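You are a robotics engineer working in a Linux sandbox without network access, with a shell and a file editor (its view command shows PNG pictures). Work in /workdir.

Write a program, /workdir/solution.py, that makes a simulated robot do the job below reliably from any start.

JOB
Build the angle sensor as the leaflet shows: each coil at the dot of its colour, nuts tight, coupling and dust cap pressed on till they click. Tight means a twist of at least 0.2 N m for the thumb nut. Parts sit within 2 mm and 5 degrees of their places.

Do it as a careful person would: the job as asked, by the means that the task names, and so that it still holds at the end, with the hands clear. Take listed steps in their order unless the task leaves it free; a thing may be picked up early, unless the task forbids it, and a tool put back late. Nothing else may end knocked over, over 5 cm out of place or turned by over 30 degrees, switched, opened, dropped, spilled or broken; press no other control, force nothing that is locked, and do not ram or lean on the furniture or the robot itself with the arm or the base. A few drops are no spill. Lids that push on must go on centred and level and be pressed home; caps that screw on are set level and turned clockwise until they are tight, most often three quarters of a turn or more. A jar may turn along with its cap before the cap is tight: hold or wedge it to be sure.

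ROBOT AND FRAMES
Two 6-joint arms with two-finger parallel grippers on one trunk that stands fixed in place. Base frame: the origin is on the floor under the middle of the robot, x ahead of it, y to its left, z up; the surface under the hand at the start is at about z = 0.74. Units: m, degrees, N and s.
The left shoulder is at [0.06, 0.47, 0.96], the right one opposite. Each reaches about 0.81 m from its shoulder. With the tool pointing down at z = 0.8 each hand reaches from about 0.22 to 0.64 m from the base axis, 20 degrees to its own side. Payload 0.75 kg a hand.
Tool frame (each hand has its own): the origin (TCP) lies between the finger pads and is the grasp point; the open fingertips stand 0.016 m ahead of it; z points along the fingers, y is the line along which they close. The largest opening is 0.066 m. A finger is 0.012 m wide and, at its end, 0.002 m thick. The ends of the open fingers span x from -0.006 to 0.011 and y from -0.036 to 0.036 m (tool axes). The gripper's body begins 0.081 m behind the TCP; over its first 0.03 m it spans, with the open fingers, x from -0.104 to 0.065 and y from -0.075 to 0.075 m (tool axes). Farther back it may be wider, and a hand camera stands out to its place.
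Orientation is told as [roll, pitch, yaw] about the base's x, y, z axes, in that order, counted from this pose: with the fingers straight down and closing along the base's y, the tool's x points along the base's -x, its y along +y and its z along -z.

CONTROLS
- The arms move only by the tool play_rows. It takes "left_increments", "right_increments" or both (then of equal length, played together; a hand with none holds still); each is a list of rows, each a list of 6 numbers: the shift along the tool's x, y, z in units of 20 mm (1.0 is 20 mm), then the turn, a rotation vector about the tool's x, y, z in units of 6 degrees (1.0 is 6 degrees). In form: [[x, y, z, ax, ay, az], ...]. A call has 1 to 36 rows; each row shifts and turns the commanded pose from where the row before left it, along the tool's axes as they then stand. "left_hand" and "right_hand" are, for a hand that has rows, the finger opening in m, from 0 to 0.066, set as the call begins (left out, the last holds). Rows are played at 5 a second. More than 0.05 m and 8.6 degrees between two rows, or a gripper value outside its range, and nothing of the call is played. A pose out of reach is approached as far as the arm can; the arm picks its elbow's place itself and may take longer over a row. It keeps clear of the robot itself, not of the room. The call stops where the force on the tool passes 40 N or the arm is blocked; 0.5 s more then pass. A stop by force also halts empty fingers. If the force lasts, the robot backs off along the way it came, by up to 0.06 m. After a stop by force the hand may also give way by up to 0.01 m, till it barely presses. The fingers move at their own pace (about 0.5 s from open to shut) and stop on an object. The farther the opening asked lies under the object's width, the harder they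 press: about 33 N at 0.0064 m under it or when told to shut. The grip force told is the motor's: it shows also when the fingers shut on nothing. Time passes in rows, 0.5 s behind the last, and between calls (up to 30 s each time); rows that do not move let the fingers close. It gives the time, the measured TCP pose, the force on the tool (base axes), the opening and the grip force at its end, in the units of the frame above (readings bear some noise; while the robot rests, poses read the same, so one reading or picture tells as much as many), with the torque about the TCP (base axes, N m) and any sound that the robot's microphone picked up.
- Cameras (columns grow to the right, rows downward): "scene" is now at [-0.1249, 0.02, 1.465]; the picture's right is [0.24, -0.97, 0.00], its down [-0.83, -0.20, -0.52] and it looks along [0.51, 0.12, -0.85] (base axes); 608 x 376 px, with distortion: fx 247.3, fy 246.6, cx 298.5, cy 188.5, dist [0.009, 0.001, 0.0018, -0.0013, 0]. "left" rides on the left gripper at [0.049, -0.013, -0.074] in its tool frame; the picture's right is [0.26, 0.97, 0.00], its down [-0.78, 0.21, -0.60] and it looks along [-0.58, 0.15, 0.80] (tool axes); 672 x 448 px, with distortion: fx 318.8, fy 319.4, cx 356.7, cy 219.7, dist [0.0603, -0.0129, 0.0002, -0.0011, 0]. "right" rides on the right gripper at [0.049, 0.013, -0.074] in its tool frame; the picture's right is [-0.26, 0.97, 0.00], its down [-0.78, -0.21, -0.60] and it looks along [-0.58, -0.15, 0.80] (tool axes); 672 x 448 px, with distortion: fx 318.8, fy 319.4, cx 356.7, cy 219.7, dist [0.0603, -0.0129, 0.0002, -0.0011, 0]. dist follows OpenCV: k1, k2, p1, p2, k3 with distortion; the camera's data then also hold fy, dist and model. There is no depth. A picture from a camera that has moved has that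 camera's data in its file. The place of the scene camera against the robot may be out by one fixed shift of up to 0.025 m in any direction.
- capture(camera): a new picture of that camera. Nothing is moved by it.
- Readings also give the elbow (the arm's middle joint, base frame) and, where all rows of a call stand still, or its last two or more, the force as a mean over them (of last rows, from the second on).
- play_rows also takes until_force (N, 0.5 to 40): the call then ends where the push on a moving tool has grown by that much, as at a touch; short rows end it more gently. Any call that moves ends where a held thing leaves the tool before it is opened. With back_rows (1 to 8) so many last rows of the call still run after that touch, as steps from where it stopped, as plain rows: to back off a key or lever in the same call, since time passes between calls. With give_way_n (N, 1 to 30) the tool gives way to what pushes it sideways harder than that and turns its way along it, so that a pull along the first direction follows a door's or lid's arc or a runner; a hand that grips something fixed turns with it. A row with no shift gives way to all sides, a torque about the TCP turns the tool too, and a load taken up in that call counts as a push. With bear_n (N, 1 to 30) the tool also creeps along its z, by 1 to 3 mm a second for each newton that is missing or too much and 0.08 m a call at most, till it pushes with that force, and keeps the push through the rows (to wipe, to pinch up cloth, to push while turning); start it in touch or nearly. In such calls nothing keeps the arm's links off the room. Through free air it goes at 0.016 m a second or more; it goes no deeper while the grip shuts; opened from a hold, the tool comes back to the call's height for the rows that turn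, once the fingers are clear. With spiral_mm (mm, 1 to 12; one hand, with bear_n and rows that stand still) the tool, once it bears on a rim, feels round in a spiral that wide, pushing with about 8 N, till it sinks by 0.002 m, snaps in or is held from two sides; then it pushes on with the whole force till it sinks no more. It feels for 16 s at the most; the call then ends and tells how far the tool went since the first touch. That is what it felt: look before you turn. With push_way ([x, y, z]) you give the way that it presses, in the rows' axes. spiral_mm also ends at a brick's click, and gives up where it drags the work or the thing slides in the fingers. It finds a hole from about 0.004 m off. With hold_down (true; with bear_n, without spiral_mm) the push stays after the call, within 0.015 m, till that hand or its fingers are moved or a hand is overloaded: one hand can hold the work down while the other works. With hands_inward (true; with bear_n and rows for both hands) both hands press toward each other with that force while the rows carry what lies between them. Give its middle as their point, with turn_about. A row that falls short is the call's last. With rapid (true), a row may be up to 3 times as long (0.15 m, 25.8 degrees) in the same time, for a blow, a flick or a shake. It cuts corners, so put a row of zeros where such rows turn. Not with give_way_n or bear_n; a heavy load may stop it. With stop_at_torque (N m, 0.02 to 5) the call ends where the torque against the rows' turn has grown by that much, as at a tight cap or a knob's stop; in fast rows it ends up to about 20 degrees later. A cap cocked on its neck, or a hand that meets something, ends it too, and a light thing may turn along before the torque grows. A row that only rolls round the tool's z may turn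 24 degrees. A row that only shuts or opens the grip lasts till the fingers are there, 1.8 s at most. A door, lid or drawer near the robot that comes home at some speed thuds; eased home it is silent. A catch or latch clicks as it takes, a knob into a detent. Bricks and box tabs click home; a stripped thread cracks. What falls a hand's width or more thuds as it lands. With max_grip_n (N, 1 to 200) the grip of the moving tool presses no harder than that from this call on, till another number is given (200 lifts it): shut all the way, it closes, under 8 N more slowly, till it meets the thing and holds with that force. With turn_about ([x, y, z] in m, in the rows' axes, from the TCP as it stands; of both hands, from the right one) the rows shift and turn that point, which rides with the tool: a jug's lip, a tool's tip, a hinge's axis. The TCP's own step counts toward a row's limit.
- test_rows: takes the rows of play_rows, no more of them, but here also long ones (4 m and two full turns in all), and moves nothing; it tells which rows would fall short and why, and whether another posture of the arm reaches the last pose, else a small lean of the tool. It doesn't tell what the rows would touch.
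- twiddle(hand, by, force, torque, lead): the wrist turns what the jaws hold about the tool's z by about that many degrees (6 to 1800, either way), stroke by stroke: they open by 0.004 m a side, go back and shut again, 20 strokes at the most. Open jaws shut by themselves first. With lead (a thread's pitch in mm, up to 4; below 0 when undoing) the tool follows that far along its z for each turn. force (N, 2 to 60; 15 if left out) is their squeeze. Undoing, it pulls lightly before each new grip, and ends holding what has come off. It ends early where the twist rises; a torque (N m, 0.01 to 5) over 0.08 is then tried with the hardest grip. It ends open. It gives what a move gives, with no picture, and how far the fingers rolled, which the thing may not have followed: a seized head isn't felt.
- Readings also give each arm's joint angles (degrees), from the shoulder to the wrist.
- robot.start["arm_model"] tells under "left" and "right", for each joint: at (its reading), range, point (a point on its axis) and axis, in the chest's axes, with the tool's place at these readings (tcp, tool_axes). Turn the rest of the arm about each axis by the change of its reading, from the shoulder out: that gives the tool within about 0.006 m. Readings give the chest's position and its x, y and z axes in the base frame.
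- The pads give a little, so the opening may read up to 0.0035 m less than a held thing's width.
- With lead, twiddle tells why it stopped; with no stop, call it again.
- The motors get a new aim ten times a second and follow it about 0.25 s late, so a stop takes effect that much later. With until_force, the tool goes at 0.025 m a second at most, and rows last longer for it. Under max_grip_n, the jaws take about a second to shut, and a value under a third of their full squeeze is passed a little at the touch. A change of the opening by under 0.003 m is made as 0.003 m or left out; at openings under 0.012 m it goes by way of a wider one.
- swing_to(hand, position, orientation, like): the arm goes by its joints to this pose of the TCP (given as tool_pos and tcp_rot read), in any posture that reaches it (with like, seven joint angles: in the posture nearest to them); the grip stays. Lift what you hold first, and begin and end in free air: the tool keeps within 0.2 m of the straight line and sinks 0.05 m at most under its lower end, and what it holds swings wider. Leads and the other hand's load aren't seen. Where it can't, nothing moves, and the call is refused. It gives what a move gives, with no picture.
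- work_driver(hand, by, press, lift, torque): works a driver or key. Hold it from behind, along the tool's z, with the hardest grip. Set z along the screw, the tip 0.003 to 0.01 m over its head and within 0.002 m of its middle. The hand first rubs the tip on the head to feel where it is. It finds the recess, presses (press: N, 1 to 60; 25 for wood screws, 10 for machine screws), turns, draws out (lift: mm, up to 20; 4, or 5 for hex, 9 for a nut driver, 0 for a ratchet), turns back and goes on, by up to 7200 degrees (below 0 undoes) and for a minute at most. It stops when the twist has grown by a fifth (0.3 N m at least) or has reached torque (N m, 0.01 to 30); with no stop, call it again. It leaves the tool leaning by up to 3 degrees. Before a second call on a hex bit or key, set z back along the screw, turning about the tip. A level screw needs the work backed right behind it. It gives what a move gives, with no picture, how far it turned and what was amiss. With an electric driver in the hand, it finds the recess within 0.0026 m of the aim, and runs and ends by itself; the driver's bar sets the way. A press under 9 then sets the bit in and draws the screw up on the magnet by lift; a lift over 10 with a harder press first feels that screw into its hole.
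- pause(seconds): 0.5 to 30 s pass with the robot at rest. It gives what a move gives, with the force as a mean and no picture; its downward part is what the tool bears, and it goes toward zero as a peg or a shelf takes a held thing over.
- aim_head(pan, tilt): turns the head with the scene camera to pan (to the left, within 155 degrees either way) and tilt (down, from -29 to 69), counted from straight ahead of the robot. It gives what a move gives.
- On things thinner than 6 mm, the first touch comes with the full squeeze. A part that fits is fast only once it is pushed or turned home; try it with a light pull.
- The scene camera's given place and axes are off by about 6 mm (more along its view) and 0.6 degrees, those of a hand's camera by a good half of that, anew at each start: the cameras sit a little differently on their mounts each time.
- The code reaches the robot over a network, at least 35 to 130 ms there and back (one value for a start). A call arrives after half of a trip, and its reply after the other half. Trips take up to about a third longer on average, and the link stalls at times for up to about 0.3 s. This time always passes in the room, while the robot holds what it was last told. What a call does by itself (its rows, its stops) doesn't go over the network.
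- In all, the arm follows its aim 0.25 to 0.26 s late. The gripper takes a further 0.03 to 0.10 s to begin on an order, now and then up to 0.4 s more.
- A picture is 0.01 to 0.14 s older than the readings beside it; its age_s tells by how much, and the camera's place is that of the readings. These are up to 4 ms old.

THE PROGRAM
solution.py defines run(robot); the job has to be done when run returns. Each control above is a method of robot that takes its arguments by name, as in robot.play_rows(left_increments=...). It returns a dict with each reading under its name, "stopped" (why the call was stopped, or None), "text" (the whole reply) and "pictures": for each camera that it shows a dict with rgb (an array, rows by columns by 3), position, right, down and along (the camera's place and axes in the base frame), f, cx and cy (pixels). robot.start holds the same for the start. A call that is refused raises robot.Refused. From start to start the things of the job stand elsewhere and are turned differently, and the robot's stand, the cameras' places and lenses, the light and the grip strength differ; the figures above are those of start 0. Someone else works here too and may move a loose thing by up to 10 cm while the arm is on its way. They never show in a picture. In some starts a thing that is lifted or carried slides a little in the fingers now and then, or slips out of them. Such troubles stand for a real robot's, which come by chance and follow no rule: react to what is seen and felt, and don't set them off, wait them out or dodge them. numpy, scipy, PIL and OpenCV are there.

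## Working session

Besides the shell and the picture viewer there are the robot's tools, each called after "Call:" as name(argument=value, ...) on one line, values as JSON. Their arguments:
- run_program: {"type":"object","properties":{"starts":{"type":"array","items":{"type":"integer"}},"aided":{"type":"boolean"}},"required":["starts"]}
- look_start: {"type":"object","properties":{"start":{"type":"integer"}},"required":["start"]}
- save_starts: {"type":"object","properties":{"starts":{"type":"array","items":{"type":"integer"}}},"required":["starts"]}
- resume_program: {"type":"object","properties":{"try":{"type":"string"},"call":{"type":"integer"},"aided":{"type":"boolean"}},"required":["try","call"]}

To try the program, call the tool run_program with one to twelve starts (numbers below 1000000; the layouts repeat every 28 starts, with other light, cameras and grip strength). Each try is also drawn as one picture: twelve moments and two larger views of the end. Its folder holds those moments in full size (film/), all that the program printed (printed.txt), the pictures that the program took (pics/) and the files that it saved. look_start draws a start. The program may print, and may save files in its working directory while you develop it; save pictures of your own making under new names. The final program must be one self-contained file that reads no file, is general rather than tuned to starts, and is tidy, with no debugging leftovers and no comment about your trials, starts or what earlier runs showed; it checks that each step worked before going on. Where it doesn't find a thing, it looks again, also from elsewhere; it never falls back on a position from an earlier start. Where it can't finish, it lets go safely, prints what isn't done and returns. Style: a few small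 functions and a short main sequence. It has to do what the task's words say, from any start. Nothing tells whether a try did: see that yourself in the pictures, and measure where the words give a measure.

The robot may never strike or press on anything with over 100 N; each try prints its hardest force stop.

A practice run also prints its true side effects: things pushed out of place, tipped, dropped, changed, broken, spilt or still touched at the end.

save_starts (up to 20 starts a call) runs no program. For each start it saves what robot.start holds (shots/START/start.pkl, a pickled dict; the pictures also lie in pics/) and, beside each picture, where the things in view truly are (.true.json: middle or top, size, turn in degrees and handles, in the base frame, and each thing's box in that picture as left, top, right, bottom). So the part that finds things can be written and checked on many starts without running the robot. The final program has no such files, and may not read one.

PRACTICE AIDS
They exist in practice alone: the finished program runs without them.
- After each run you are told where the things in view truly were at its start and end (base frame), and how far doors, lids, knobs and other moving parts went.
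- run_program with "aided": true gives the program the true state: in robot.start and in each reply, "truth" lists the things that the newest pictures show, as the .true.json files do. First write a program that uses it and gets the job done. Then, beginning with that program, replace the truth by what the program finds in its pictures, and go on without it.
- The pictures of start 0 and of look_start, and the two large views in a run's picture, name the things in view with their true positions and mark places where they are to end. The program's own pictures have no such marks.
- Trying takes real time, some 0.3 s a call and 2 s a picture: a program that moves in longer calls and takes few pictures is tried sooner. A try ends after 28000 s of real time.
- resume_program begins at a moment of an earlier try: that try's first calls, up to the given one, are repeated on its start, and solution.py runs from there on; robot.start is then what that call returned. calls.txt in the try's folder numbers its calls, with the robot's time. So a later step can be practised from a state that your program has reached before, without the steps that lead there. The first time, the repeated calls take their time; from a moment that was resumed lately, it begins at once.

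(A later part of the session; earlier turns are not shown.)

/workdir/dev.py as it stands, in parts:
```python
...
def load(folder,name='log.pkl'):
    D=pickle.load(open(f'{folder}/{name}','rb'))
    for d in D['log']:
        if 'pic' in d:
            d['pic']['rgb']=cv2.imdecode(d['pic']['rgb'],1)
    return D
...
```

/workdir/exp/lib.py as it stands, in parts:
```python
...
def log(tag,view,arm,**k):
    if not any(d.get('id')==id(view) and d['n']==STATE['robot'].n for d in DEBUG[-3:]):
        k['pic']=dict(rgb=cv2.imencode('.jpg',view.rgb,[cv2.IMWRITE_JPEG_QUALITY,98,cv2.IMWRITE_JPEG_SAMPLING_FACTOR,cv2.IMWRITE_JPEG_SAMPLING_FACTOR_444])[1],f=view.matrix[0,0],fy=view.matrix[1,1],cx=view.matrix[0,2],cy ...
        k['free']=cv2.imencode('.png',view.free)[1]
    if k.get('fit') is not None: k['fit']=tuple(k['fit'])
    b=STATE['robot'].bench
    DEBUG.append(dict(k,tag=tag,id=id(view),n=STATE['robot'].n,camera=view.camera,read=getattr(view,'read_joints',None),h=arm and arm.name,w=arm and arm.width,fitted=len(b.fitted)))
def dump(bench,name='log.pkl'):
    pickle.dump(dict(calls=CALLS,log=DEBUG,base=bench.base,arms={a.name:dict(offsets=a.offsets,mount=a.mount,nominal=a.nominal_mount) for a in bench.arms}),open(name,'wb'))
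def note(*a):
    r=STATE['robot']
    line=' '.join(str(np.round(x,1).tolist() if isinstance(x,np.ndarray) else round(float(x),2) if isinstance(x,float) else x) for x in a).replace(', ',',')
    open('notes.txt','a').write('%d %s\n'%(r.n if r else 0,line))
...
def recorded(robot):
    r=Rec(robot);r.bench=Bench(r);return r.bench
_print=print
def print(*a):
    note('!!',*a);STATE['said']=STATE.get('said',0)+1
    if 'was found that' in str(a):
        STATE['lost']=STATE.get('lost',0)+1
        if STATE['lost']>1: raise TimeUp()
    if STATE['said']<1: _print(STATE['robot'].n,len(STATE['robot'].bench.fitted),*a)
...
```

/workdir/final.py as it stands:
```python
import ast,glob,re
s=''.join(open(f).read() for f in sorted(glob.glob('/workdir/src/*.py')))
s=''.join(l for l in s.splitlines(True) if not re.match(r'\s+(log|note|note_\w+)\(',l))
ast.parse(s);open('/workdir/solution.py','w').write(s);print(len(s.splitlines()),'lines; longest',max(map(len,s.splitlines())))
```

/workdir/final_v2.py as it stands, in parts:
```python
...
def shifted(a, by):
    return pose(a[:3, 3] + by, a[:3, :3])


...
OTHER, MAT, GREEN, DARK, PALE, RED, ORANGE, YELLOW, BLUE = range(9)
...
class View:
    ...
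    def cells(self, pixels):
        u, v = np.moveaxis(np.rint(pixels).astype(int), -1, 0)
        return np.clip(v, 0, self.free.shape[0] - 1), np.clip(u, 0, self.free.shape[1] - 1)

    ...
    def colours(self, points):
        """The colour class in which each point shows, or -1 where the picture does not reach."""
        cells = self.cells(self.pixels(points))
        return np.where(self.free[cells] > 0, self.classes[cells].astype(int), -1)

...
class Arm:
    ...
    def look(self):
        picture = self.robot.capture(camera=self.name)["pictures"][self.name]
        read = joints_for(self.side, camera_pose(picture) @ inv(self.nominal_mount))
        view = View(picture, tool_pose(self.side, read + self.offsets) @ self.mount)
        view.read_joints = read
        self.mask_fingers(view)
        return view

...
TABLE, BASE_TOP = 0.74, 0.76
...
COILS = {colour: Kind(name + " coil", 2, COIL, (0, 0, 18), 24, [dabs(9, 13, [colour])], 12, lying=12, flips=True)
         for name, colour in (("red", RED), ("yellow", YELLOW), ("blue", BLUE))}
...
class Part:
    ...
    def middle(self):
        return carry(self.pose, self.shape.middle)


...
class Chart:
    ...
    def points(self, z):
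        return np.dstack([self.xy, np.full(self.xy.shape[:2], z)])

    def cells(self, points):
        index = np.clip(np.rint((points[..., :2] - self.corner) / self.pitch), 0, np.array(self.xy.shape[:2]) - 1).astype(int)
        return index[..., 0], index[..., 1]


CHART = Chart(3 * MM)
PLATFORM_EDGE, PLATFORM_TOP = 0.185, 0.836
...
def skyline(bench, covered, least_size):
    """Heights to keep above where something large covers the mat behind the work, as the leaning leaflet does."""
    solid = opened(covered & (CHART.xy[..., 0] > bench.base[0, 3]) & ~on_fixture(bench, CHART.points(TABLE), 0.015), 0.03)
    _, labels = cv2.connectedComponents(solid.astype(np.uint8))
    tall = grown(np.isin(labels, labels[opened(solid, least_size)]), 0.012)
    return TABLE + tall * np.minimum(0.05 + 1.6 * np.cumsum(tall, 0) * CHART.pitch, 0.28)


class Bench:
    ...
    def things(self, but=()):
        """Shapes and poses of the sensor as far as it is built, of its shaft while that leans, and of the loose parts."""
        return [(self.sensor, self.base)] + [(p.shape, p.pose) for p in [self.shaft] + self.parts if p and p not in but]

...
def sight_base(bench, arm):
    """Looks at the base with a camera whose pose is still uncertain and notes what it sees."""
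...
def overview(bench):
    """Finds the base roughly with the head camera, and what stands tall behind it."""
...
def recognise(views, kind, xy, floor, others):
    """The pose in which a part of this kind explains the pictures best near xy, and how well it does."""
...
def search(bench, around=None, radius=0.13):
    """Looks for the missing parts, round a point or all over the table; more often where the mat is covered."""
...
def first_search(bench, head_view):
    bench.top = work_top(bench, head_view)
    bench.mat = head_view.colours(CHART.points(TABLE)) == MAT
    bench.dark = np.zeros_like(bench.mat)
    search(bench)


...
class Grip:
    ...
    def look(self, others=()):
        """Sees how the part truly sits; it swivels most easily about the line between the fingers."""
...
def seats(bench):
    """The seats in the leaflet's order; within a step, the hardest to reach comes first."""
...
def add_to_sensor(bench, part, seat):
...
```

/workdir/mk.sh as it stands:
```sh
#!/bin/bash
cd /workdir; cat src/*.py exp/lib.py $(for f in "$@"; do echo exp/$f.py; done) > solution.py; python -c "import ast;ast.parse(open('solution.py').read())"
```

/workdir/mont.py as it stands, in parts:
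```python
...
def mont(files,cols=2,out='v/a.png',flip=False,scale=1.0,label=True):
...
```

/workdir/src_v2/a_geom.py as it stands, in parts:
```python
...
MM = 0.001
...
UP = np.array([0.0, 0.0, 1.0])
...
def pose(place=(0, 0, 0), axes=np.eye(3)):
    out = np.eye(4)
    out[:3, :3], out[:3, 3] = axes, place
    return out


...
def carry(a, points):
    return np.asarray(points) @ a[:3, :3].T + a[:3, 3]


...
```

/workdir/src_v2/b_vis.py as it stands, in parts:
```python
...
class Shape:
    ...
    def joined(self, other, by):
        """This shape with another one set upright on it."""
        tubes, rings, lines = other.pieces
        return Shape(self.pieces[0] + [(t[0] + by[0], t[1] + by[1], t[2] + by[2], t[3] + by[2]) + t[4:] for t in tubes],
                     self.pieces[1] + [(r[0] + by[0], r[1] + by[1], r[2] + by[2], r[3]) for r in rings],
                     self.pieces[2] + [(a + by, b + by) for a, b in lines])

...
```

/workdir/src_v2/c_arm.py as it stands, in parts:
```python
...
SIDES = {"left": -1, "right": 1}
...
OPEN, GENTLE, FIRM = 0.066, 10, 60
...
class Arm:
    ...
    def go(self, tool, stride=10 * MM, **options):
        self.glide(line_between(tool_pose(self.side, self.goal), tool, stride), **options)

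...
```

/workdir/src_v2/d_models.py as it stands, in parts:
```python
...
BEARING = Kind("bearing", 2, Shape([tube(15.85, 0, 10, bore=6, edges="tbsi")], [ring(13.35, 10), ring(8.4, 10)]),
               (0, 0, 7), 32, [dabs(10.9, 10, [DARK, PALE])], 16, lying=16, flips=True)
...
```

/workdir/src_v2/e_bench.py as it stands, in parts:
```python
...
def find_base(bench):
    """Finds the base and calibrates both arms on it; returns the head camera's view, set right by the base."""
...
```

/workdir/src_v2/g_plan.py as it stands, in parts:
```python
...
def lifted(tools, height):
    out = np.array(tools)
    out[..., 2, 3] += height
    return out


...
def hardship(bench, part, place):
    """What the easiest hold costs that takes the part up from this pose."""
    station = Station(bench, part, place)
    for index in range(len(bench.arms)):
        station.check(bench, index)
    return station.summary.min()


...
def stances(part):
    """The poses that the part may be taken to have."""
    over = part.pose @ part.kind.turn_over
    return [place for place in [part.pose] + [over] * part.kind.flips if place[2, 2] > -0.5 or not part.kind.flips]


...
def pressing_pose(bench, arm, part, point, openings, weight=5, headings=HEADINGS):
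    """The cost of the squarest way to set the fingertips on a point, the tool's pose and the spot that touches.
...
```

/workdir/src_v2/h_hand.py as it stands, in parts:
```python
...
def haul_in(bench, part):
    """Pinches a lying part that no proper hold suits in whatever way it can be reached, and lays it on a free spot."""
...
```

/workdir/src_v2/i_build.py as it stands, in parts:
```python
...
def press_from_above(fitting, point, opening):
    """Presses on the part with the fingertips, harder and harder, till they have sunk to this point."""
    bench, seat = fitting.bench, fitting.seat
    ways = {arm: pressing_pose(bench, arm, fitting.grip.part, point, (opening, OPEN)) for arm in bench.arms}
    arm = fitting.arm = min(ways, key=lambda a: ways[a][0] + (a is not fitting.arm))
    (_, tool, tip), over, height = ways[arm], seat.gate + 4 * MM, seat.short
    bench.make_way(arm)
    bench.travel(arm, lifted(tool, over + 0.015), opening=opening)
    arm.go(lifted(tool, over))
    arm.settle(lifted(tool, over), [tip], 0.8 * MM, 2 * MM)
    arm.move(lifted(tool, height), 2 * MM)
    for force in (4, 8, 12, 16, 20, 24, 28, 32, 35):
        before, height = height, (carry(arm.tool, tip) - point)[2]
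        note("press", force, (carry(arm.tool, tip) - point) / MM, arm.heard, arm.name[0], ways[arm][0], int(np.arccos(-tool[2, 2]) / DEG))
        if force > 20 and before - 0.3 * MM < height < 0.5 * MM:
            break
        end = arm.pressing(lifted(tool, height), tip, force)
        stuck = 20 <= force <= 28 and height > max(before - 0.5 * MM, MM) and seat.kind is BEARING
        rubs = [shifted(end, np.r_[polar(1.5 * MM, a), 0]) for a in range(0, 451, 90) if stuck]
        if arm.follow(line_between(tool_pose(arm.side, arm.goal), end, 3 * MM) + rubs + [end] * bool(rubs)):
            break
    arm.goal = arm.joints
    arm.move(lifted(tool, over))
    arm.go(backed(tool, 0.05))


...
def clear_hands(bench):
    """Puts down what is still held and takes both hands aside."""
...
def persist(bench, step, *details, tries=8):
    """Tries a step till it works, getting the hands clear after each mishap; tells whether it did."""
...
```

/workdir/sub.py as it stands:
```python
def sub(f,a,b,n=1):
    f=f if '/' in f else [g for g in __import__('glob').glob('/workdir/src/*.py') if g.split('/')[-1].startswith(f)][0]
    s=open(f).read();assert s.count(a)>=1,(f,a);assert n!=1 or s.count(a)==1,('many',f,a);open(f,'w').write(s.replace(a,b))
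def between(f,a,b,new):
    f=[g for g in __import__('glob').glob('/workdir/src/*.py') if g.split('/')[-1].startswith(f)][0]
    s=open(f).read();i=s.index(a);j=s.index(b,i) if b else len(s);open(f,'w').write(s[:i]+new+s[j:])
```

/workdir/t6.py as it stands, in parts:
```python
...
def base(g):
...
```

View /workdir/runs/078_start170/film.png

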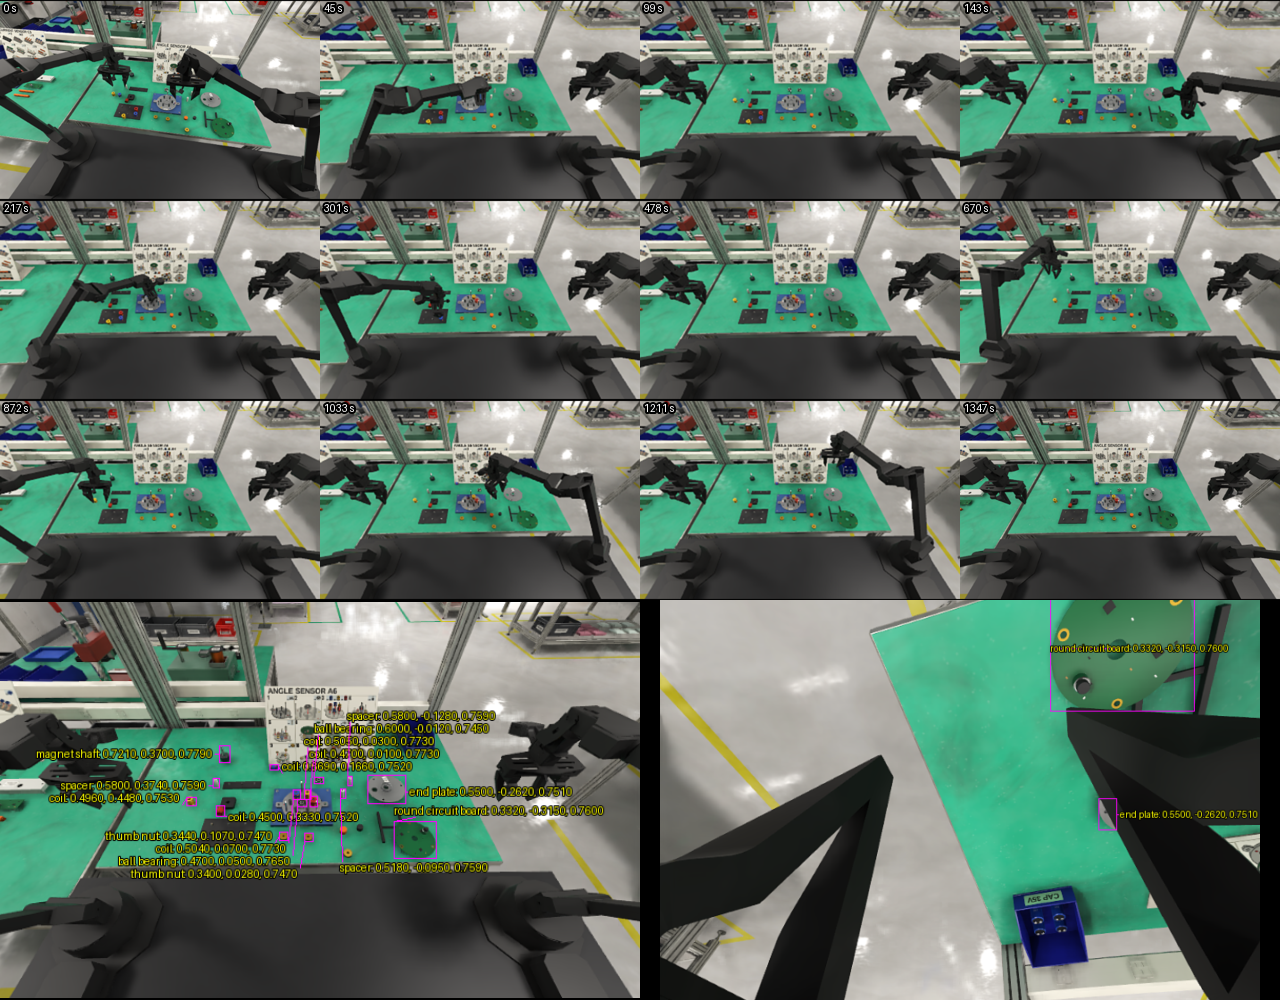

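```bash
cd /workdir && head -c 600 runs/078_start170/pics/000_left.json; echo; grep -n "def note\|def keep\|def logpic\|^def " exp/lib.py | head -30; cat > t98.py <<'E'
import json,glob,os,sys,pickle,time
exec(open(sys.argv[1] if len(sys.argv)>1 else 'final_v2.py').read())
np.set_printoptions(precision=3,suppress=True,linewidth=200)
D='runs/078_start170/pics/'
def pic(name):
    j=json.load(open(D+name+'.json'));j['rgb']=cv2.imread(D+name+'.png')[...,::-1].copy();return j
names=sorted((os.path.basename(f)[:-4] for f in glob.glob(D+'*.png')),key=lambda n:int(n.split('_')[0]))
def between_(a,b): return [n for n in names if a<=int(n.split('_')[0])<=b]
L=pickle.load(open('runs/079_start170/log.pkl','rb'))
class R:
    start=pickle.load(open('shots/2/start.pkl','rb'))
    def capture(s,camera): return {'pictures':{camera:pic(s.next)}}
    def aim_head(s,**k): pass
r=R();b=Bench(r);arms={a.name:a for a in b.arms}
r.next='004_scene';head=overview(b);rough=b.base
for n in between_(6,53):
    r.next=n;sight_base(b,arms[n.split('_')[1]])
head.camera=shifted(head.camera,b.base[:3,3]-rough[:3,3])
b.relief=np.maximum(PLATFORM_TOP,skyline(b,head.colours(CHART.points(TABLE))!=MAT,0.17))
print(b.base[:3,3])
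def views(a,c):
    out=[]
    for n in between_(a,c): r.next=n;out.append(arms[n.split('_')[1]].look())
    return out
real_survey=survey
survey=lambda *a: views(57,111)
first_search(b,head)
for p in b.parts: print(p.kind.name,p.middle)
def row(tag):
    for y in (0.166,0.05,-0.05):
        pts=np.array([[x,y,0] for x in np.arange(0.642,0.72,0.006)]);print(tag,y,((b.relief[CHART.cells(pts)]-TABLE)*1000).astype(int),b.top[CHART.cells(pts)].astype(int))
row('first')
if __name__=='__main__' and len(sys.argv)<3:
    S=seats(b)
    for s,xy in zip(S[:4],[(0.61,0.065),(0.322,0.322),(0.385,0.255),(0.5,0.39)]):
        p=min((p for p in b.parts if p.kind is s.kind),key=lambda p:np.linalg.norm(p.middle[:2]-xy));add_to_sensor(b,p,s)
    b.parts=[p for p in b.parts if p.kind is not COILS[BLUE]]
    for lo,hi in ((254,295),(299,337)):
        V=views(lo,hi);survey=lambda *a: V
        search(b);row('later');print([ (p.kind.name,p.middle) for p in b.parts if p.kind is COILS[BLUE]])
        sc,pl=recognise(V,COILS[BLUE],np.array([0.669,0.166]),TABLE,b.things());print(sc,pl)
    from mont import mont
    mont([D+n+'.png' for n in ('265_left','311_left','313_left','071_left')],2,'v/a.png',scale=1)
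E
python t98.py
```

```text
{"position": [0.3195, 0.2971, 1.0705], "right": [-0.2559, 0.9667, 0.013], "down": [0.7861, 0.2002, 0.5848], "along": [0.5628, 0.1599, -0.8111], "f": 318.8, "cx": 356.7, "cy": 219.7, "fy": 319.4, "dist": [0.0603, -0.0129, 0.0002, -0.0011, 0], "model": "radial", "age_s": 0.018}
6:def log(tag,view,arm,**k):
13:def dump(bench,name='log.pkl'):
15:def note(*a):
20:def note_trace():
23:def note_fit(tag,fit,a,b): note(tag,float(fit.score),fit.count,step_between(a,b)/UNITS)
24:def note_part(part,score): note('found',part.kind.name,float(score),part.middle/MM,int(np.arccos(np.clip(part.pose[2,2],-1,1))/DEG))
25:def note_peck(f,count,got,gate): note(' peck',count,np.r_[got[:2]@f.sight[:2],got[:2]@np.cross(UP,f.sight)[:2]]/MM,round(got[2]/DEG,1),'dz',round((f.height()-gate)/MM,1))
26:def last_truth():
30:def true_of(bench,part,base):
36:def note_truth(bench,grip,base):
39:def note_seated(bench,part,seated,free,home):
42:def note_stroke(f,done,stopped):
56:def _flat(o,memo):
67:def _unflat(o,memo,robot):
78:def checkpoint(bench):
80:def restore(robot,run,n):
87:def recorded(robot):
90:def print(*a):
96:def build(bench,upto=99):
106:def nut_truth(f):
109:def rss():
[0.471 0.045 0.76 ]
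spacer [ 0.58  -0.135  0.759]
coupling [ 0.366 -0.092  0.749]
spacer [ 0.518 -0.101  0.759]
spacer [0.584 0.367 0.762]
dust cap [ 0.376 -0.148  0.748]
circuit board [ 0.33  -0.319  0.761]
thumb nut [ 0.28  -0.098  0.748]
magnet shaft [0.728 0.362 0.782]
thumb nut [0.342 0.025 0.747]
end plate [ 0.548 -0.268  0.751]
yellow coil [0.502 0.441 0.756]
yellow coil [0.319 0.307 0.76 ]
blue coil [0.499 0.393 0.755]
thumb nut [0.348 0.103 0.747]
red coil [0.381 0.24  0.76 ]
bearing [ 0.601 -0.019  0.744]
blue coil [0.345 0.234 0.76 ]
bearing [0.606 0.057 0.744]
red coil [0.456 0.328 0.754]
first 0.166 [  0   0   0   0   0   0  59  69  78  88  97 107 117] [1 1 1 1 1 1 1 1 1 1 1 0 0]
first 0.05 [  0   0   0   0   0  59  69  78  88  97 107 117 126] [1 1 1 1 1 1 1 1 1 1 1 0 0]
first -0.05 [  0   0   0   0   0  59  69  78  88  97 107 117 126] [1 1 1 1 1 1 1 1 1 1 0 0 0]
later 0.166 [  0   0   0   0   0   0  54  64  74  83  93 102 112] [1 1 1 1 1 1 1 1 1 1 1 0 0]
later 0.05 [  0   0   0   0   0  59  69  78  88  97 107 117 126] [1 1 1 1 1 1 1 1 1 1 1 0 0]
later -0.05 [  0   0   0   0  54  64  74  83  93 102 112 122 131] [1 1 1 1 1 1 1 1 1 1 0 0 0]
[('blue coil', array([0.672, 0.158, 0.753]))]
0.35664085992850153 [[-0.778  0.559 -0.285  0.675]
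 [-0.547 -0.827 -0.13   0.162]
 [-0.309  0.055  0.95   0.743]
 [ 0.     0.     0.     1.   ]]
later 0.166 [  0   0   0   0   0   0  54  64  74  83  93 102 112] [1 1 1 1 1 1 1 1 1 1 1 0 0]
later 0.05 [  0   0   0   0   0  59  69  78  88  97 107 117 126] [1 1 1 1 1 1 1 1 1 1 1 0 0]
later -0.05 [  0   0   0   0  54  64  74  83  93 102 112 122 131] [1 1 1 1 1 1 1 1 1 1 0 0 0]
[('blue coil', array([0.672, 0.158, 0.753]))]
0.2889936576472733 [[-0.783  0.567 -0.257  0.672]
 [-0.554 -0.823 -0.126  0.161]
 [-0.282  0.044  0.958  0.745]
 [ 0.     0.     0.     1.   ]]
```

View /workdir/v/a.png

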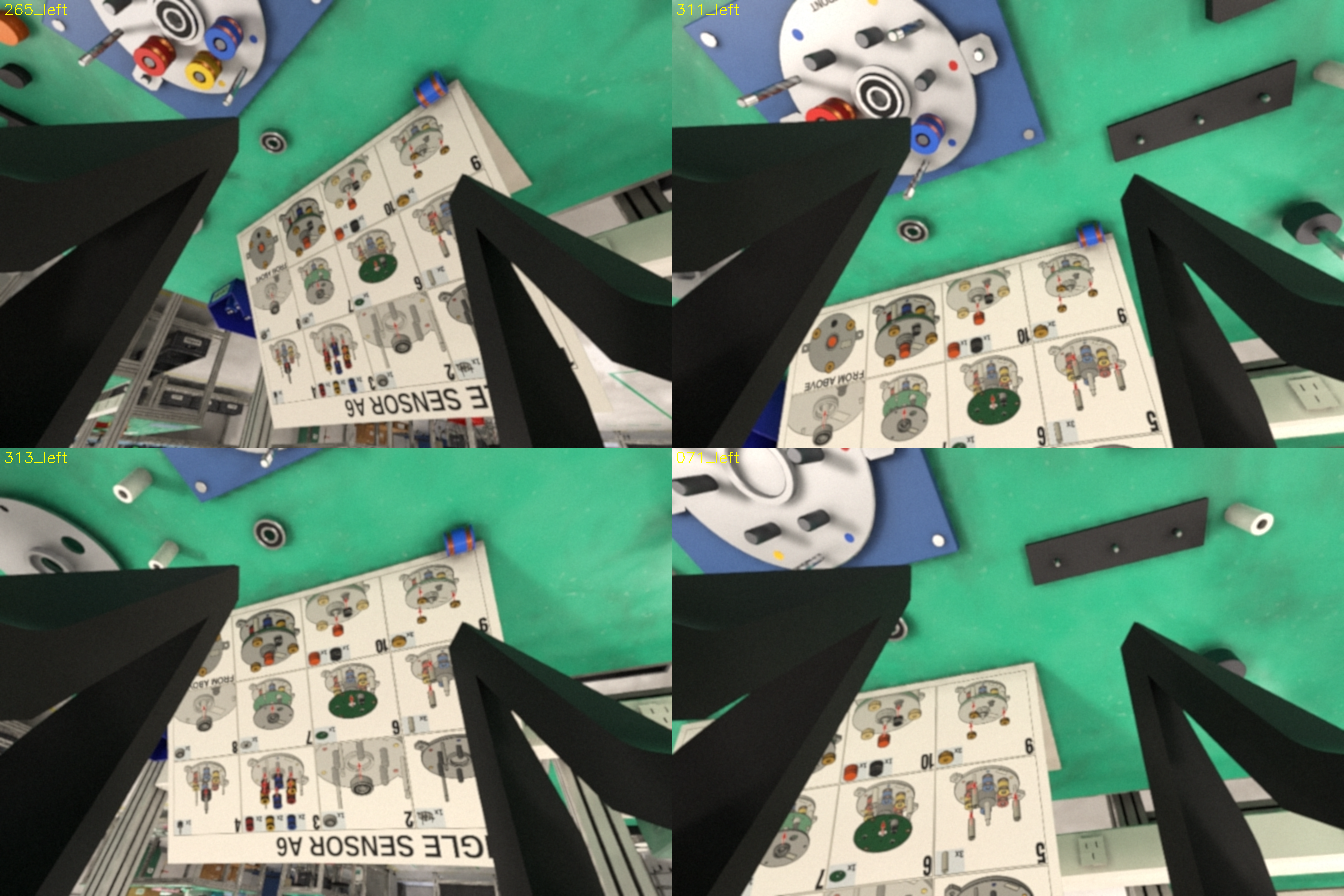

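Call:
save_starts(starts=[170])

```text
shots/170: start.pkl, pics/000_scene.true.json, pics/000_right.true.json, pics/000_left.true.json
```

```bash
cd /workdir && sed -i "s#shots/2/start#shots/170/start#" t98.py && python - <<'E'
s=open('t98.py').read()
s=s[:s.index("    for lo,hi in ((254")]+'''    for lo,hi in ((254,295),(299,337),(341,380)):
        V=views(lo,hi);survey=lambda *a: V
        b.parts=[p for p in b.parts if p.kind is not COILS[BLUE]]
        search(b);row('later')
        for part in [p for p in b.parts if p.kind is COILS[BLUE]]:
            print('blue',part.middle,part.pose[:3,2],'hardship',[hardship(b,part,s) for s in stances(part)])
            centre, wide = carry(part.pose, part.kind.paint[0][0].mean(0)) - 3 * MM * UP, min(part.kind.height + 0.018, OPEN)
            for back in (0,3,6):
              for arm in b.arms:
                c,t,tip=pressing_pose(b,arm,None,centre-[back*MM,0,0],(wide,wide),0.5);print('  ',back,arm.name,c,t[:3,2],t[:3,1])
'''
open('t98.py','w').write(s)
E
python t98.py
```

```text
[0.471 0.045 0.76 ]
spacer [ 0.58  -0.135  0.759]
coupling [ 0.366 -0.092  0.749]
spacer [ 0.518 -0.101  0.759]
spacer [0.584 0.367 0.762]
dust cap [ 0.376 -0.148  0.748]
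circuit board [ 0.33  -0.319  0.761]
thumb nut [ 0.28  -0.098  0.748]
magnet shaft [0.728 0.362 0.782]
end plate [ 0.548 -0.268  0.751]
thumb nut [0.343 0.024 0.746]
yellow coil [0.502 0.441 0.756]
yellow coil [0.319 0.307 0.76 ]
blue coil [0.499 0.393 0.755]
thumb nut [0.348 0.103 0.747]
red coil [0.381 0.24  0.76 ]
bearing [ 0.601 -0.019  0.744]
blue coil [0.345 0.234 0.76 ]
bearing [0.607 0.057 0.745]
red coil [0.455 0.328 0.754]
first 0.166 [  0   0   0   0   0   0  59  69  78  88  97 107 117] [1 1 1 1 1 1 1 1 1 1 1 0 0]
first 0.05 [  0   0   0   0   0  59  69  78  88  97 107 117 126] [1 1 1 1 1 1 1 1 1 1 1 0 0]
first -0.05 [  0   0   0   0   0  59  69  78  88  97 107 117 126] [1 1 1 1 1 1 1 1 1 1 0 0 0]
later 0.166 [  0   0   0   0   0   0  54  64  74  83  93 102 112] [1 1 1 1 1 1 1 1 1 1 1 0 0]
later 0.05 [  0   0   0   0   0  59  69  78  88  97 107 117 126] [1 1 1 1 1 1 1 1 1 1 1 0 0]
later -0.05 [  0   0   0   0  54  64  74  83  93 102 112 122 131] [1 1 1 1 1 1 1 1 1 1 0 0 0]
blue [0.672 0.158 0.753] [ 0.017  1.    -0.012] hardship [np.float32(1000.0), np.float32(1000.0)]
   0 left 403.7424965177902 [ 0.58  -0.277 -0.766] [0.431 0.903 0.   ]
   0 right inf [-0.762  0.08  -0.643] [0.105 0.995 0.   ]
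   3 left 0.44834089981618086 [ 0.683 -0.183 -0.707] [0.259 0.966 0.   ]
   3 right inf [-0.762  0.08  -0.643] [0.105 0.995 0.   ]
   6 left 0.36588836457454327 [ 0.637 -0.084 -0.766] [0.131 0.991 0.   ]
   6 right inf [-0.762  0.08  -0.643] [0.105 0.995 0.   ]
later 0.166 [  0   0   0   0   0  59  69  78  88  97 107 117 126] [1 1 1 1 1 1 1 1 1 1 1 0 0]
later 0.05 [  0   0   0   0   0  59  69  78  88  97 107 117 126] [1 1 1 1 1 1 1 1 1 1 1 0 0]
later -0.05 [  0   0   0   0  54  64  74  83  93 102 112 122 131] [1 1 1 1 1 1 1 1 1 1 0 0 0]
blue [ 0.809 -0.477  0.753] [0.355 0.935 0.002] hardship [np.float32(1000.0), np.float32(1000.0)]
   0 left inf [-0.762  0.08  -0.643] [0.105 0.995 0.   ]
   0 right inf [-0.762  0.08  -0.643] [0.105 0.995 0.   ]
   3 left inf [-0.762  0.08  -0.643] [0.105 0.995 0.   ]
   3 right inf [-0.762  0.08  -0.643] [0.105 0.995 0.   ]
   6 left inf [-0.762  0.08  -0.643] [0.105 0.995 0.   ]
   6 right inf [-0.762  0.08  -0.643] [0.105 0.995 0.   ]
later 0.166 [  0   0   0   0   0   0   0  59  69  78  88  97 107] [1 1 1 1 1 1 1 1 1 1 1 0 0]
later 0.05 [  0   0   0   0   0  59  69  78  88  97 107 117 126] [1 1 1 1 1 1 1 1 1 1 1 0 0]
later -0.05 [  0   0   0   0  54  64  74  83  93 102 112 122 131] [1 1 1 1 1 1 1 1 1 1 0 0 0]
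blue [0.675 0.158 0.751] [0.045 0.999 0.009] hardship [np.float32(1000.0), np.float32(1000.0)]
   0 left 403.76082194098706 [ 0.58  -0.277 -0.766] [0.431 0.903 0.   ]
   0 right inf [-0.762  0.08  -0.643] [0.105 0.995 0.   ]
   3 left 0.3994370137412698 [ 0.621 -0.166 -0.766] [0.259 0.966 0.   ]
   3 right inf [-0.762  0.08  -0.643] [0.105 0.995 0.   ]
   6 left 0.3879987806416438 [ 0.621 -0.166 -0.766] [0.259 0.966 0.   ]
   6 right inf [-0.762  0.08  -0.643] [0.105 0.995 0.   ]
```

```bash
cd /workdir && cat sub.py && grep -n "def haul_in" -A18 src/h_hand.py && cat exp/haul.py exp/full.py && sed -n 80,106p exp/lib.py
```

```text
def sub(f,a,b,n=1):
    f=f if '/' in f else [g for g in __import__('glob').glob('/workdir/src/*.py') if g.split('/')[-1].startswith(f)][0]
    s=open(f).read();assert s.count(a)>=1,(f,a);assert n!=1 or s.count(a)==1,('many',f,a);open(f,'w').write(s.replace(a,b))
def between(f,a,b,new):
    f=[g for g in __import__('glob').glob('/workdir/src/*.py') if g.split('/')[-1].startswith(f)][0]
    s=open(f).read();i=s.index(a);j=s.index(b,i) if b else len(s);open(f,'w').write(s[:i]+new+s[j:])
218:def haul_in(bench, part):
219-    """Pinches a lying part that no proper hold suits in whatever way it can be reached, and lays it on a free spot."""
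220-    centre, wide = carry(part.pose, part.kind.paint[0][0].mean(0)) - 3 * MM * UP, min(part.kind.height + 0.018, OPEN)
221-    poses = {arm: pressing_pose(bench, arm, None, centre, (wide, wide), 0.5) for arm in bench.arms}
222-    arm = min(poses, key=lambda a: poses[a][0])
223-    cost, tool, tip = poses[arm]
224-    note("haul", cost, arm.name, int(np.arccos(-tool[2, 2]) / DEG), int(np.arcsin(abs(tool[:3, 1] @ part.pose[:3, 2])) / DEG))
225-    if cost < AWKWARD and approach(bench, Move(part, arm, inv(part.pose) @ tool, None), wide):
226-        arm.go(tool, 5 * MM)
227-        arm.settle(tool, [tip], 1.5 * MM, MM, 3)
228-        arm.grip(0, max_grip_n=FIRM if part.kind is SHAFT else GENTLE)
229-        note("hauled", arm.width / MM)
230-        bench.hold(Grip(arm, part, inv(part.pose) @ arm.tool))
231-        arm.go(lifted(tool, LIFT))
232-        set_down(bench, bench.grip, [place for place in rests(bench, part, True) if place[2, 2] < 0.5])
233-
234-
235-def choose(bench, kind, goal, regrasp):
236-    """The next move for a part of this kind: one that is astray on the sensor comes first, then one it would shut in."""
def run(robot):
    bench=recorded(robot);G=globals();plain=G['pressing_pose'];rng=np.random.default_rng(1)
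    try:
        persist(bench,look_round,tries=3);t0=time.time()
        def skew(bench,arm,part,point,openings,weight):
            return plain(bench,arm,part,point,openings,-0.5,heading_to(arm,point)+np.array([rng.uniform(-1,1)]))
        G['pressing_pose']=skew
        while time.time()-t0<8*60:
            parts=[p for p in bench.parts if abs(p.pose[2,2])<.5]
            if not parts: break
            part=parts[rng.integers(len(parts))];was=part.middle
            try:
                haul_in(bench,part)
                if part in bench.parts: bench.parts.remove(part)
                search(bench,part.middle,.08);note('RESULT',part.kind.name,was/MM,part.middle/MM,bench.parts[-1].middle/MM)
            except Mishap as e:
                note('!!',e)
                with contextlib.suppress(Mishap): recover(bench)
    finally: dump(bench)
def run(robot):
    bench=recorded(robot)
    try: persist(bench,look_round,tries=3);note('sightings',[sum(s[0] is a for s in bench.sightings) for a in bench.arms])
    finally: dump(bench)
    build(bench)
def restore(robot,run,n):
    r=Rec(robot,n);b=r.bench=_unflat(pickle.load(gzip.open(f'/workdir/runs/{run}/ck{n}.pkl','rb')),{},r)
    for a in b.arms: a.lens=View(pickle.load(open('/workdir/shots/0/start.pkl','rb'))['pictures'][a.name],a.mount);w=a.width;a.width=OPEN;a.mask_fingers(a.lens);a.width=w
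    for a in b.arms: a.__dict__.setdefault('snags',[])
    for p in b.parts+[b.shaft]:
        if p: p.shape=p.kind.shape
    return b
def recorded(robot):
    r=Rec(robot);r.bench=Bench(r);return r.bench
_print=print
def print(*a):
    note('!!',*a);STATE['said']=STATE.get('said',0)+1
    if 'was found that' in str(a):
        STATE['lost']=STATE.get('lost',0)+1
        if STATE['lost']>1: raise TimeUp()
    if STATE['said']<1: _print(STATE['robot'].n,len(STATE['robot'].bench.fitted),*a)
def build(bench,upto=99):
    try:
        for k,seat in enumerate(seats(bench)[:upto]):
            if k<len(bench.fitted): continue
            checkpoint(bench);note('=====',k,seat.kind.name,'t',round(bench.robot.clock),'cpu',round(time.process_time()-STATE['t0']),'rss',rss())
            if not persist(bench,install,seat): _print('FAILED',k,seat.kind.name);break
        checkpoint(bench)
        persist(bench,clear_hands,tries=3)
    except TimeUp: _print('TIME UP')
    finally: dump(bench);_print('fitted',len(bench.fitted),'cpu',round(time.process_time()-STATE['t0']),'rss',rss())
def nut_truth(f):
```

```bash
cd /workdir && cat > ed.py <<'E'
from sub import *
between('h','def haul_in','    note("haul", cost','''def haul_in(bench, part):
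    """Pinches a lying part that no proper hold suits in whatever way it can be reached, and lays it on a free spot.
    One that lies against something behind it is pinched short of its middle."""
    centre, wide = carry(part.pose, part.kind.paint[0][0].mean(0)) - 3 * MM * UP, min(part.kind.height + 0.018, OPEN)
    poses = {(arm, short): pressing_pose(bench, arm, None, centre - [short * MM, 0, 0], (wide, wide), 0.5)
             for arm in bench.arms for short in (0, 3, 6)}
    arm, short = min(poses, key=lambda way: poses[way][0] + way[1] / 2)
    cost, tool, tip = poses[arm, short]
''')
sub('i','''    """Presses on the part with the fingertips, harder and harder, till they have sunk to this point."""
''','''    """Presses on the part with the fingertips, harder and harder, till they have sunk to this point.
    They may skid on a bearing, so that it gets the hardest pushes only while it plainly stands proud."""
''')
sub('i','''        if force > 20 and before - 0.3 * MM < height < 0.5 * MM:
''','''        down = height < ((force - 20) / 8 if seat.kind is BEARING else 0.5) * MM
        if force > 20 and down and (height > before - 0.3 * MM or force > 28):
''')
E
python ed.py && cat > exp/foot.py <<'E'
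def run(robot):
    robot.start["pictures"]={n:robot.capture(camera=n)["pictures"][n] for n in SIDES}
    bench=recorded(robot)
    try:
        a=bench.arms[0];a.go(lifted(a.tool,0.1))
        head=find_base(bench);S=seats(bench);_print([(s.kind.name,carry(bench.base,s.pose[:3,3])) for s in S[:7]])
        for s in S[:4]:
            bench.fitted.append(s.kind);bench.sensor=bench.sensor.joined(s.kind.shape,s.pose[:3,3])
        first_search(bench,head)
        _print(persist(bench,install,S[4],tries=2))
        clear_hands(bench)
    except TimeUp: _print('TIME UP')
    finally: dump(bench)
E
./mk.sh foot; sed -n 1,24p exp/lib.py; sed -n 43,55p exp/lib.py
```

```text
import pickle, time, sys
DEBUG=[];CALLS=[];LINES=[];STATE=dict(robot=None,t0=time.process_time(),real=time.time());LIMIT=135
class TimeUp(BaseException): pass
def log(tag,view,arm,**k):
    if not any(d.get('id')==id(view) and d['n']==STATE['robot'].n for d in DEBUG[-3:]):
        k['pic']=dict(rgb=cv2.imencode('.jpg',view.rgb,[cv2.IMWRITE_JPEG_QUALITY,98,cv2.IMWRITE_JPEG_SAMPLING_FACTOR,cv2.IMWRITE_JPEG_SAMPLING_FACTOR_444])[1],f=view.matrix[0,0],fy=view.matrix[1,1],cx=view.matrix[0,2],cy=view.matrix[1,2],dist=view.dist)
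        k['free']=cv2.imencode('.png',view.free)[1]
    if k.get('fit') is not None: k['fit']=tuple(k['fit'])
    b=STATE['robot'].bench
    DEBUG.append(dict(k,tag=tag,id=id(view),n=STATE['robot'].n,camera=view.camera,read=getattr(view,'read_joints',None),h=arm and arm.name,w=arm and arm.width,fitted=len(b.fitted)))
def dump(bench,name='log.pkl'):
    pickle.dump(dict(calls=CALLS,log=DEBUG,base=bench.base,arms={a.name:dict(offsets=a.offsets,mount=a.mount,nominal=a.nominal_mount) for a in bench.arms}),open(name,'wb'))
def note(*a):
    r=STATE['robot']
    line=' '.join(str(np.round(x,1).tolist() if isinstance(x,np.ndarray) else round(float(x),2) if isinstance(x,float) else x) for x in a).replace(', ',',')
    open('notes.txt','a').write('%d %s\n'%(r.n if r else 0,line))
UNITS=np.array([MM,MM,MM,DEG,DEG,DEG])
def note_trace():
    import traceback
    if not isinstance(sys.exc_info()[1],Mishap): note('!! TRACE',traceback.format_exc())
def note_fit(tag,fit,a,b): note(tag,float(fit.score),fit.count,step_between(a,b)/UNITS)
def note_part(part,score): note('found',part.kind.name,float(score),part.middle/MM,int(np.arccos(np.clip(part.pose[2,2],-1,1))/DEG))
    r=CALLS[-1]['reply'];note(' stroke',round(done/DEG),f.miss()[0]/MM,'tq',round(float(f.arm.twist),2),nut_truth(f))
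class Rec:
    def __init__(s,robot,n=0): s.robot,s.start,s.Refused,s.n,s.bench,s.clock=robot,robot.start,robot.Refused,n,None,0;STATE['robot']=s
    def __getattr__(s,name):
        def call(**k):
            if time.time()-STATE['real']>LIMIT*60: raise TimeUp()
            r=getattr(s.robot,name)(**k);s.n+=1;s.clock=r.get('clock') or s.clock
            CALLS.append(dict(n=s.n,name=name,args={a:b for a,b in k.items() if 'increments' not in a},reply={a:b for a,b in r.items() if a not in('pictures','text')},
                arms={a.name:dict(command=a.command,goal=a.goal-a.offsets,way=a.way.copy(),rows=len(k[a.name+'_increments'])) for a in (s.bench.arms if s.bench else []) if a.name+'_increments' in k}))
            for t in r.get('truth') or []:
                if 'housing' in t['name']: STATE['housing']=np.array(t['centre'])-[0,0,.025]
            return r
        return call
```

Call:
resume_program(try="078_start170", call=219, aided=true)

```text
start 170: the program ran to its end; ended at 645 s after 169 calls; force stops 0; side effects: none; picture: runs/086_start170/film.png
truly, at the start (base frame, m): coil middle [0.45, 0.333, 0.752], turned -90.0 degrees; coil middle [0.496, 0.448, 0.753], turned -54.0 degrees; coil middle [0.34, 0.238, 0.759], turned -90.0 degrees; coil middle [0.377, 0.244, 0.759], turned -71.0 degrees; coil middle [0.314, 0.31, 0.759], turned 28.0 degrees; coil middle [0.493, 0.399, 0.753], turned -61.0 degrees; ball bearing middle [0.604, 0.064, 0.745], turned 75.0 degrees; ball bearing middle [0.6, -0.012, 0.745], turned 75.0 degrees; magnet shaft middle [0.721, 0.37, 0.779], turned 130.0 degrees; spacer middle [0.58, 0.374, 0.759], turned -53.0 degrees; spacer middle [0.58, -0.128, 0.759], turned 119.0 degrees; spacer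 middle [0.518, -0.095, 0.759], turned -29.0 degrees; round circuit board middle [0.332, -0.315, 0.76], turned 32.0 degrees; end plate middle [0.55, -0.262, 0.751], turned -169.0 degrees; thumb nut middle [0.344, 0.107, 0.747], turned -111.0 degrees; thumb nut middle [0.34, 0.028, 0.747], turned 175.0 degrees
truly, at the end (base frame, m): coil middle [0.45, 0.333, 0.752], turned -90.0 degrees; coil middle [0.496, 0.448, 0.753], turned -54.0 degrees; coil middle [0.435, 0.03, 0.773], turned 63.0 degrees; coil middle [0.47, 0.01, 0.773], turned -91.0 degrees; coil middle [0.505, 0.03, 0.773], turned -13.0 degrees; coil middle [0.504, 0.07, 0.773], turned -63.0 degrees; ball bearing middle [0.47, 0.05, 0.765], turned 44.0 degrees; ball bearing middle [0.6, -0.012, 0.745], turned 75.0 degrees; magnet shaft middle [0.721, 0.37, 0.779], turned 130.0 degrees; spacer middle [0.58, 0.374, 0.759], turned -53.0 degrees; spacer middle [0.58, -0.128, 0.759], turned 119.0 degrees; spacer middle [0.518, -0.095, 0.759], turned -29.0 degrees; round circuit board middle [0.332, -0.315, 0.76], turned 32.0 degrees; end plate middle [0.55, -0.262, 0.751], turned -169.0 degrees; thumb nut middle [0.344, 0.107, 0.747], turned -111.0 degrees; thumb nut middle [0.34, 0.028, 0.747], turned 175.0 degrees
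[('bearing', array([0.47056397, 0.04526819, 0.76      ])), ('yellow coil', array([0.50500533, 0.02492629, 0.76      ])), ('red coil', array([0.47016805, 0.00527015, 0.76      ])), ('blue coil', array([0.50540125, 0.06492433, 0.76      ])), ('blue coil', array([0.43572669, 0.02561204, 0.76      ])), ('red coil', array([0.47095989, 0.08526623, 0.76      ])), ('yellow coil', array([0.43612261, 0.06561008, 0.76      ]))]
True
```

```bash
cd /workdir && grep -n "haul\|!!" runs/086_start170/notes.txt; python final.py && python lint.py; cp solution.py final_v3.py; rm -rf src_v3; cp -r src src_v3; diff final_v2.py final_v3.py
```

```text
60:91 haul 0.45 left 45 75
64:98 hauled 25.9
2296 lines; longest 139
unused def run
undefined set()
1716c1716,1717
<     """Pinches a lying part that no proper hold suits in whatever way it can be reached, and lays it on a free spot."""
---
>     """Pinches a lying part that no proper hold suits in whatever way it can be reached, and lays it on a free spot.
>     One that lies against something behind it is pinched short of its middle."""
1718,1720c1719,1722
<     poses = {arm: pressing_pose(bench, arm, None, centre, (wide, wide), 0.5) for arm in bench.arms}
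<     arm = min(poses, key=lambda a: poses[a][0])
<     cost, tool, tip = poses[arm]
---
>     poses = {(arm, short): pressing_pose(bench, arm, None, centre - [short * MM, 0, 0], (wide, wide), 0.5)
>              for arm in bench.arms for short in (0, 3, 6)}
>     arm, short = min(poses, key=lambda way: poses[way][0] + way[1] / 2)
>     cost, tool, tip = poses[arm, short]
1956c1958,1959
<     """Presses on the part with the fingertips, harder and harder, till they have sunk to this point."""
---
>     """Presses on the part with the fingertips, harder and harder, till they have sunk to this point.
>     They may skid on a bearing, so that it gets the hardest pushes only while it plainly stands proud."""
1968c1971,1972
<         if force > 20 and before - 0.3 * MM < height < 0.5 * MM:
---
>         down = height < ((force - 20) / 8 if seat.kind is BEARING else 0.5) * MM
>         if force > 20 and down and (height > before - 0.3 * MM or force > 28):
```

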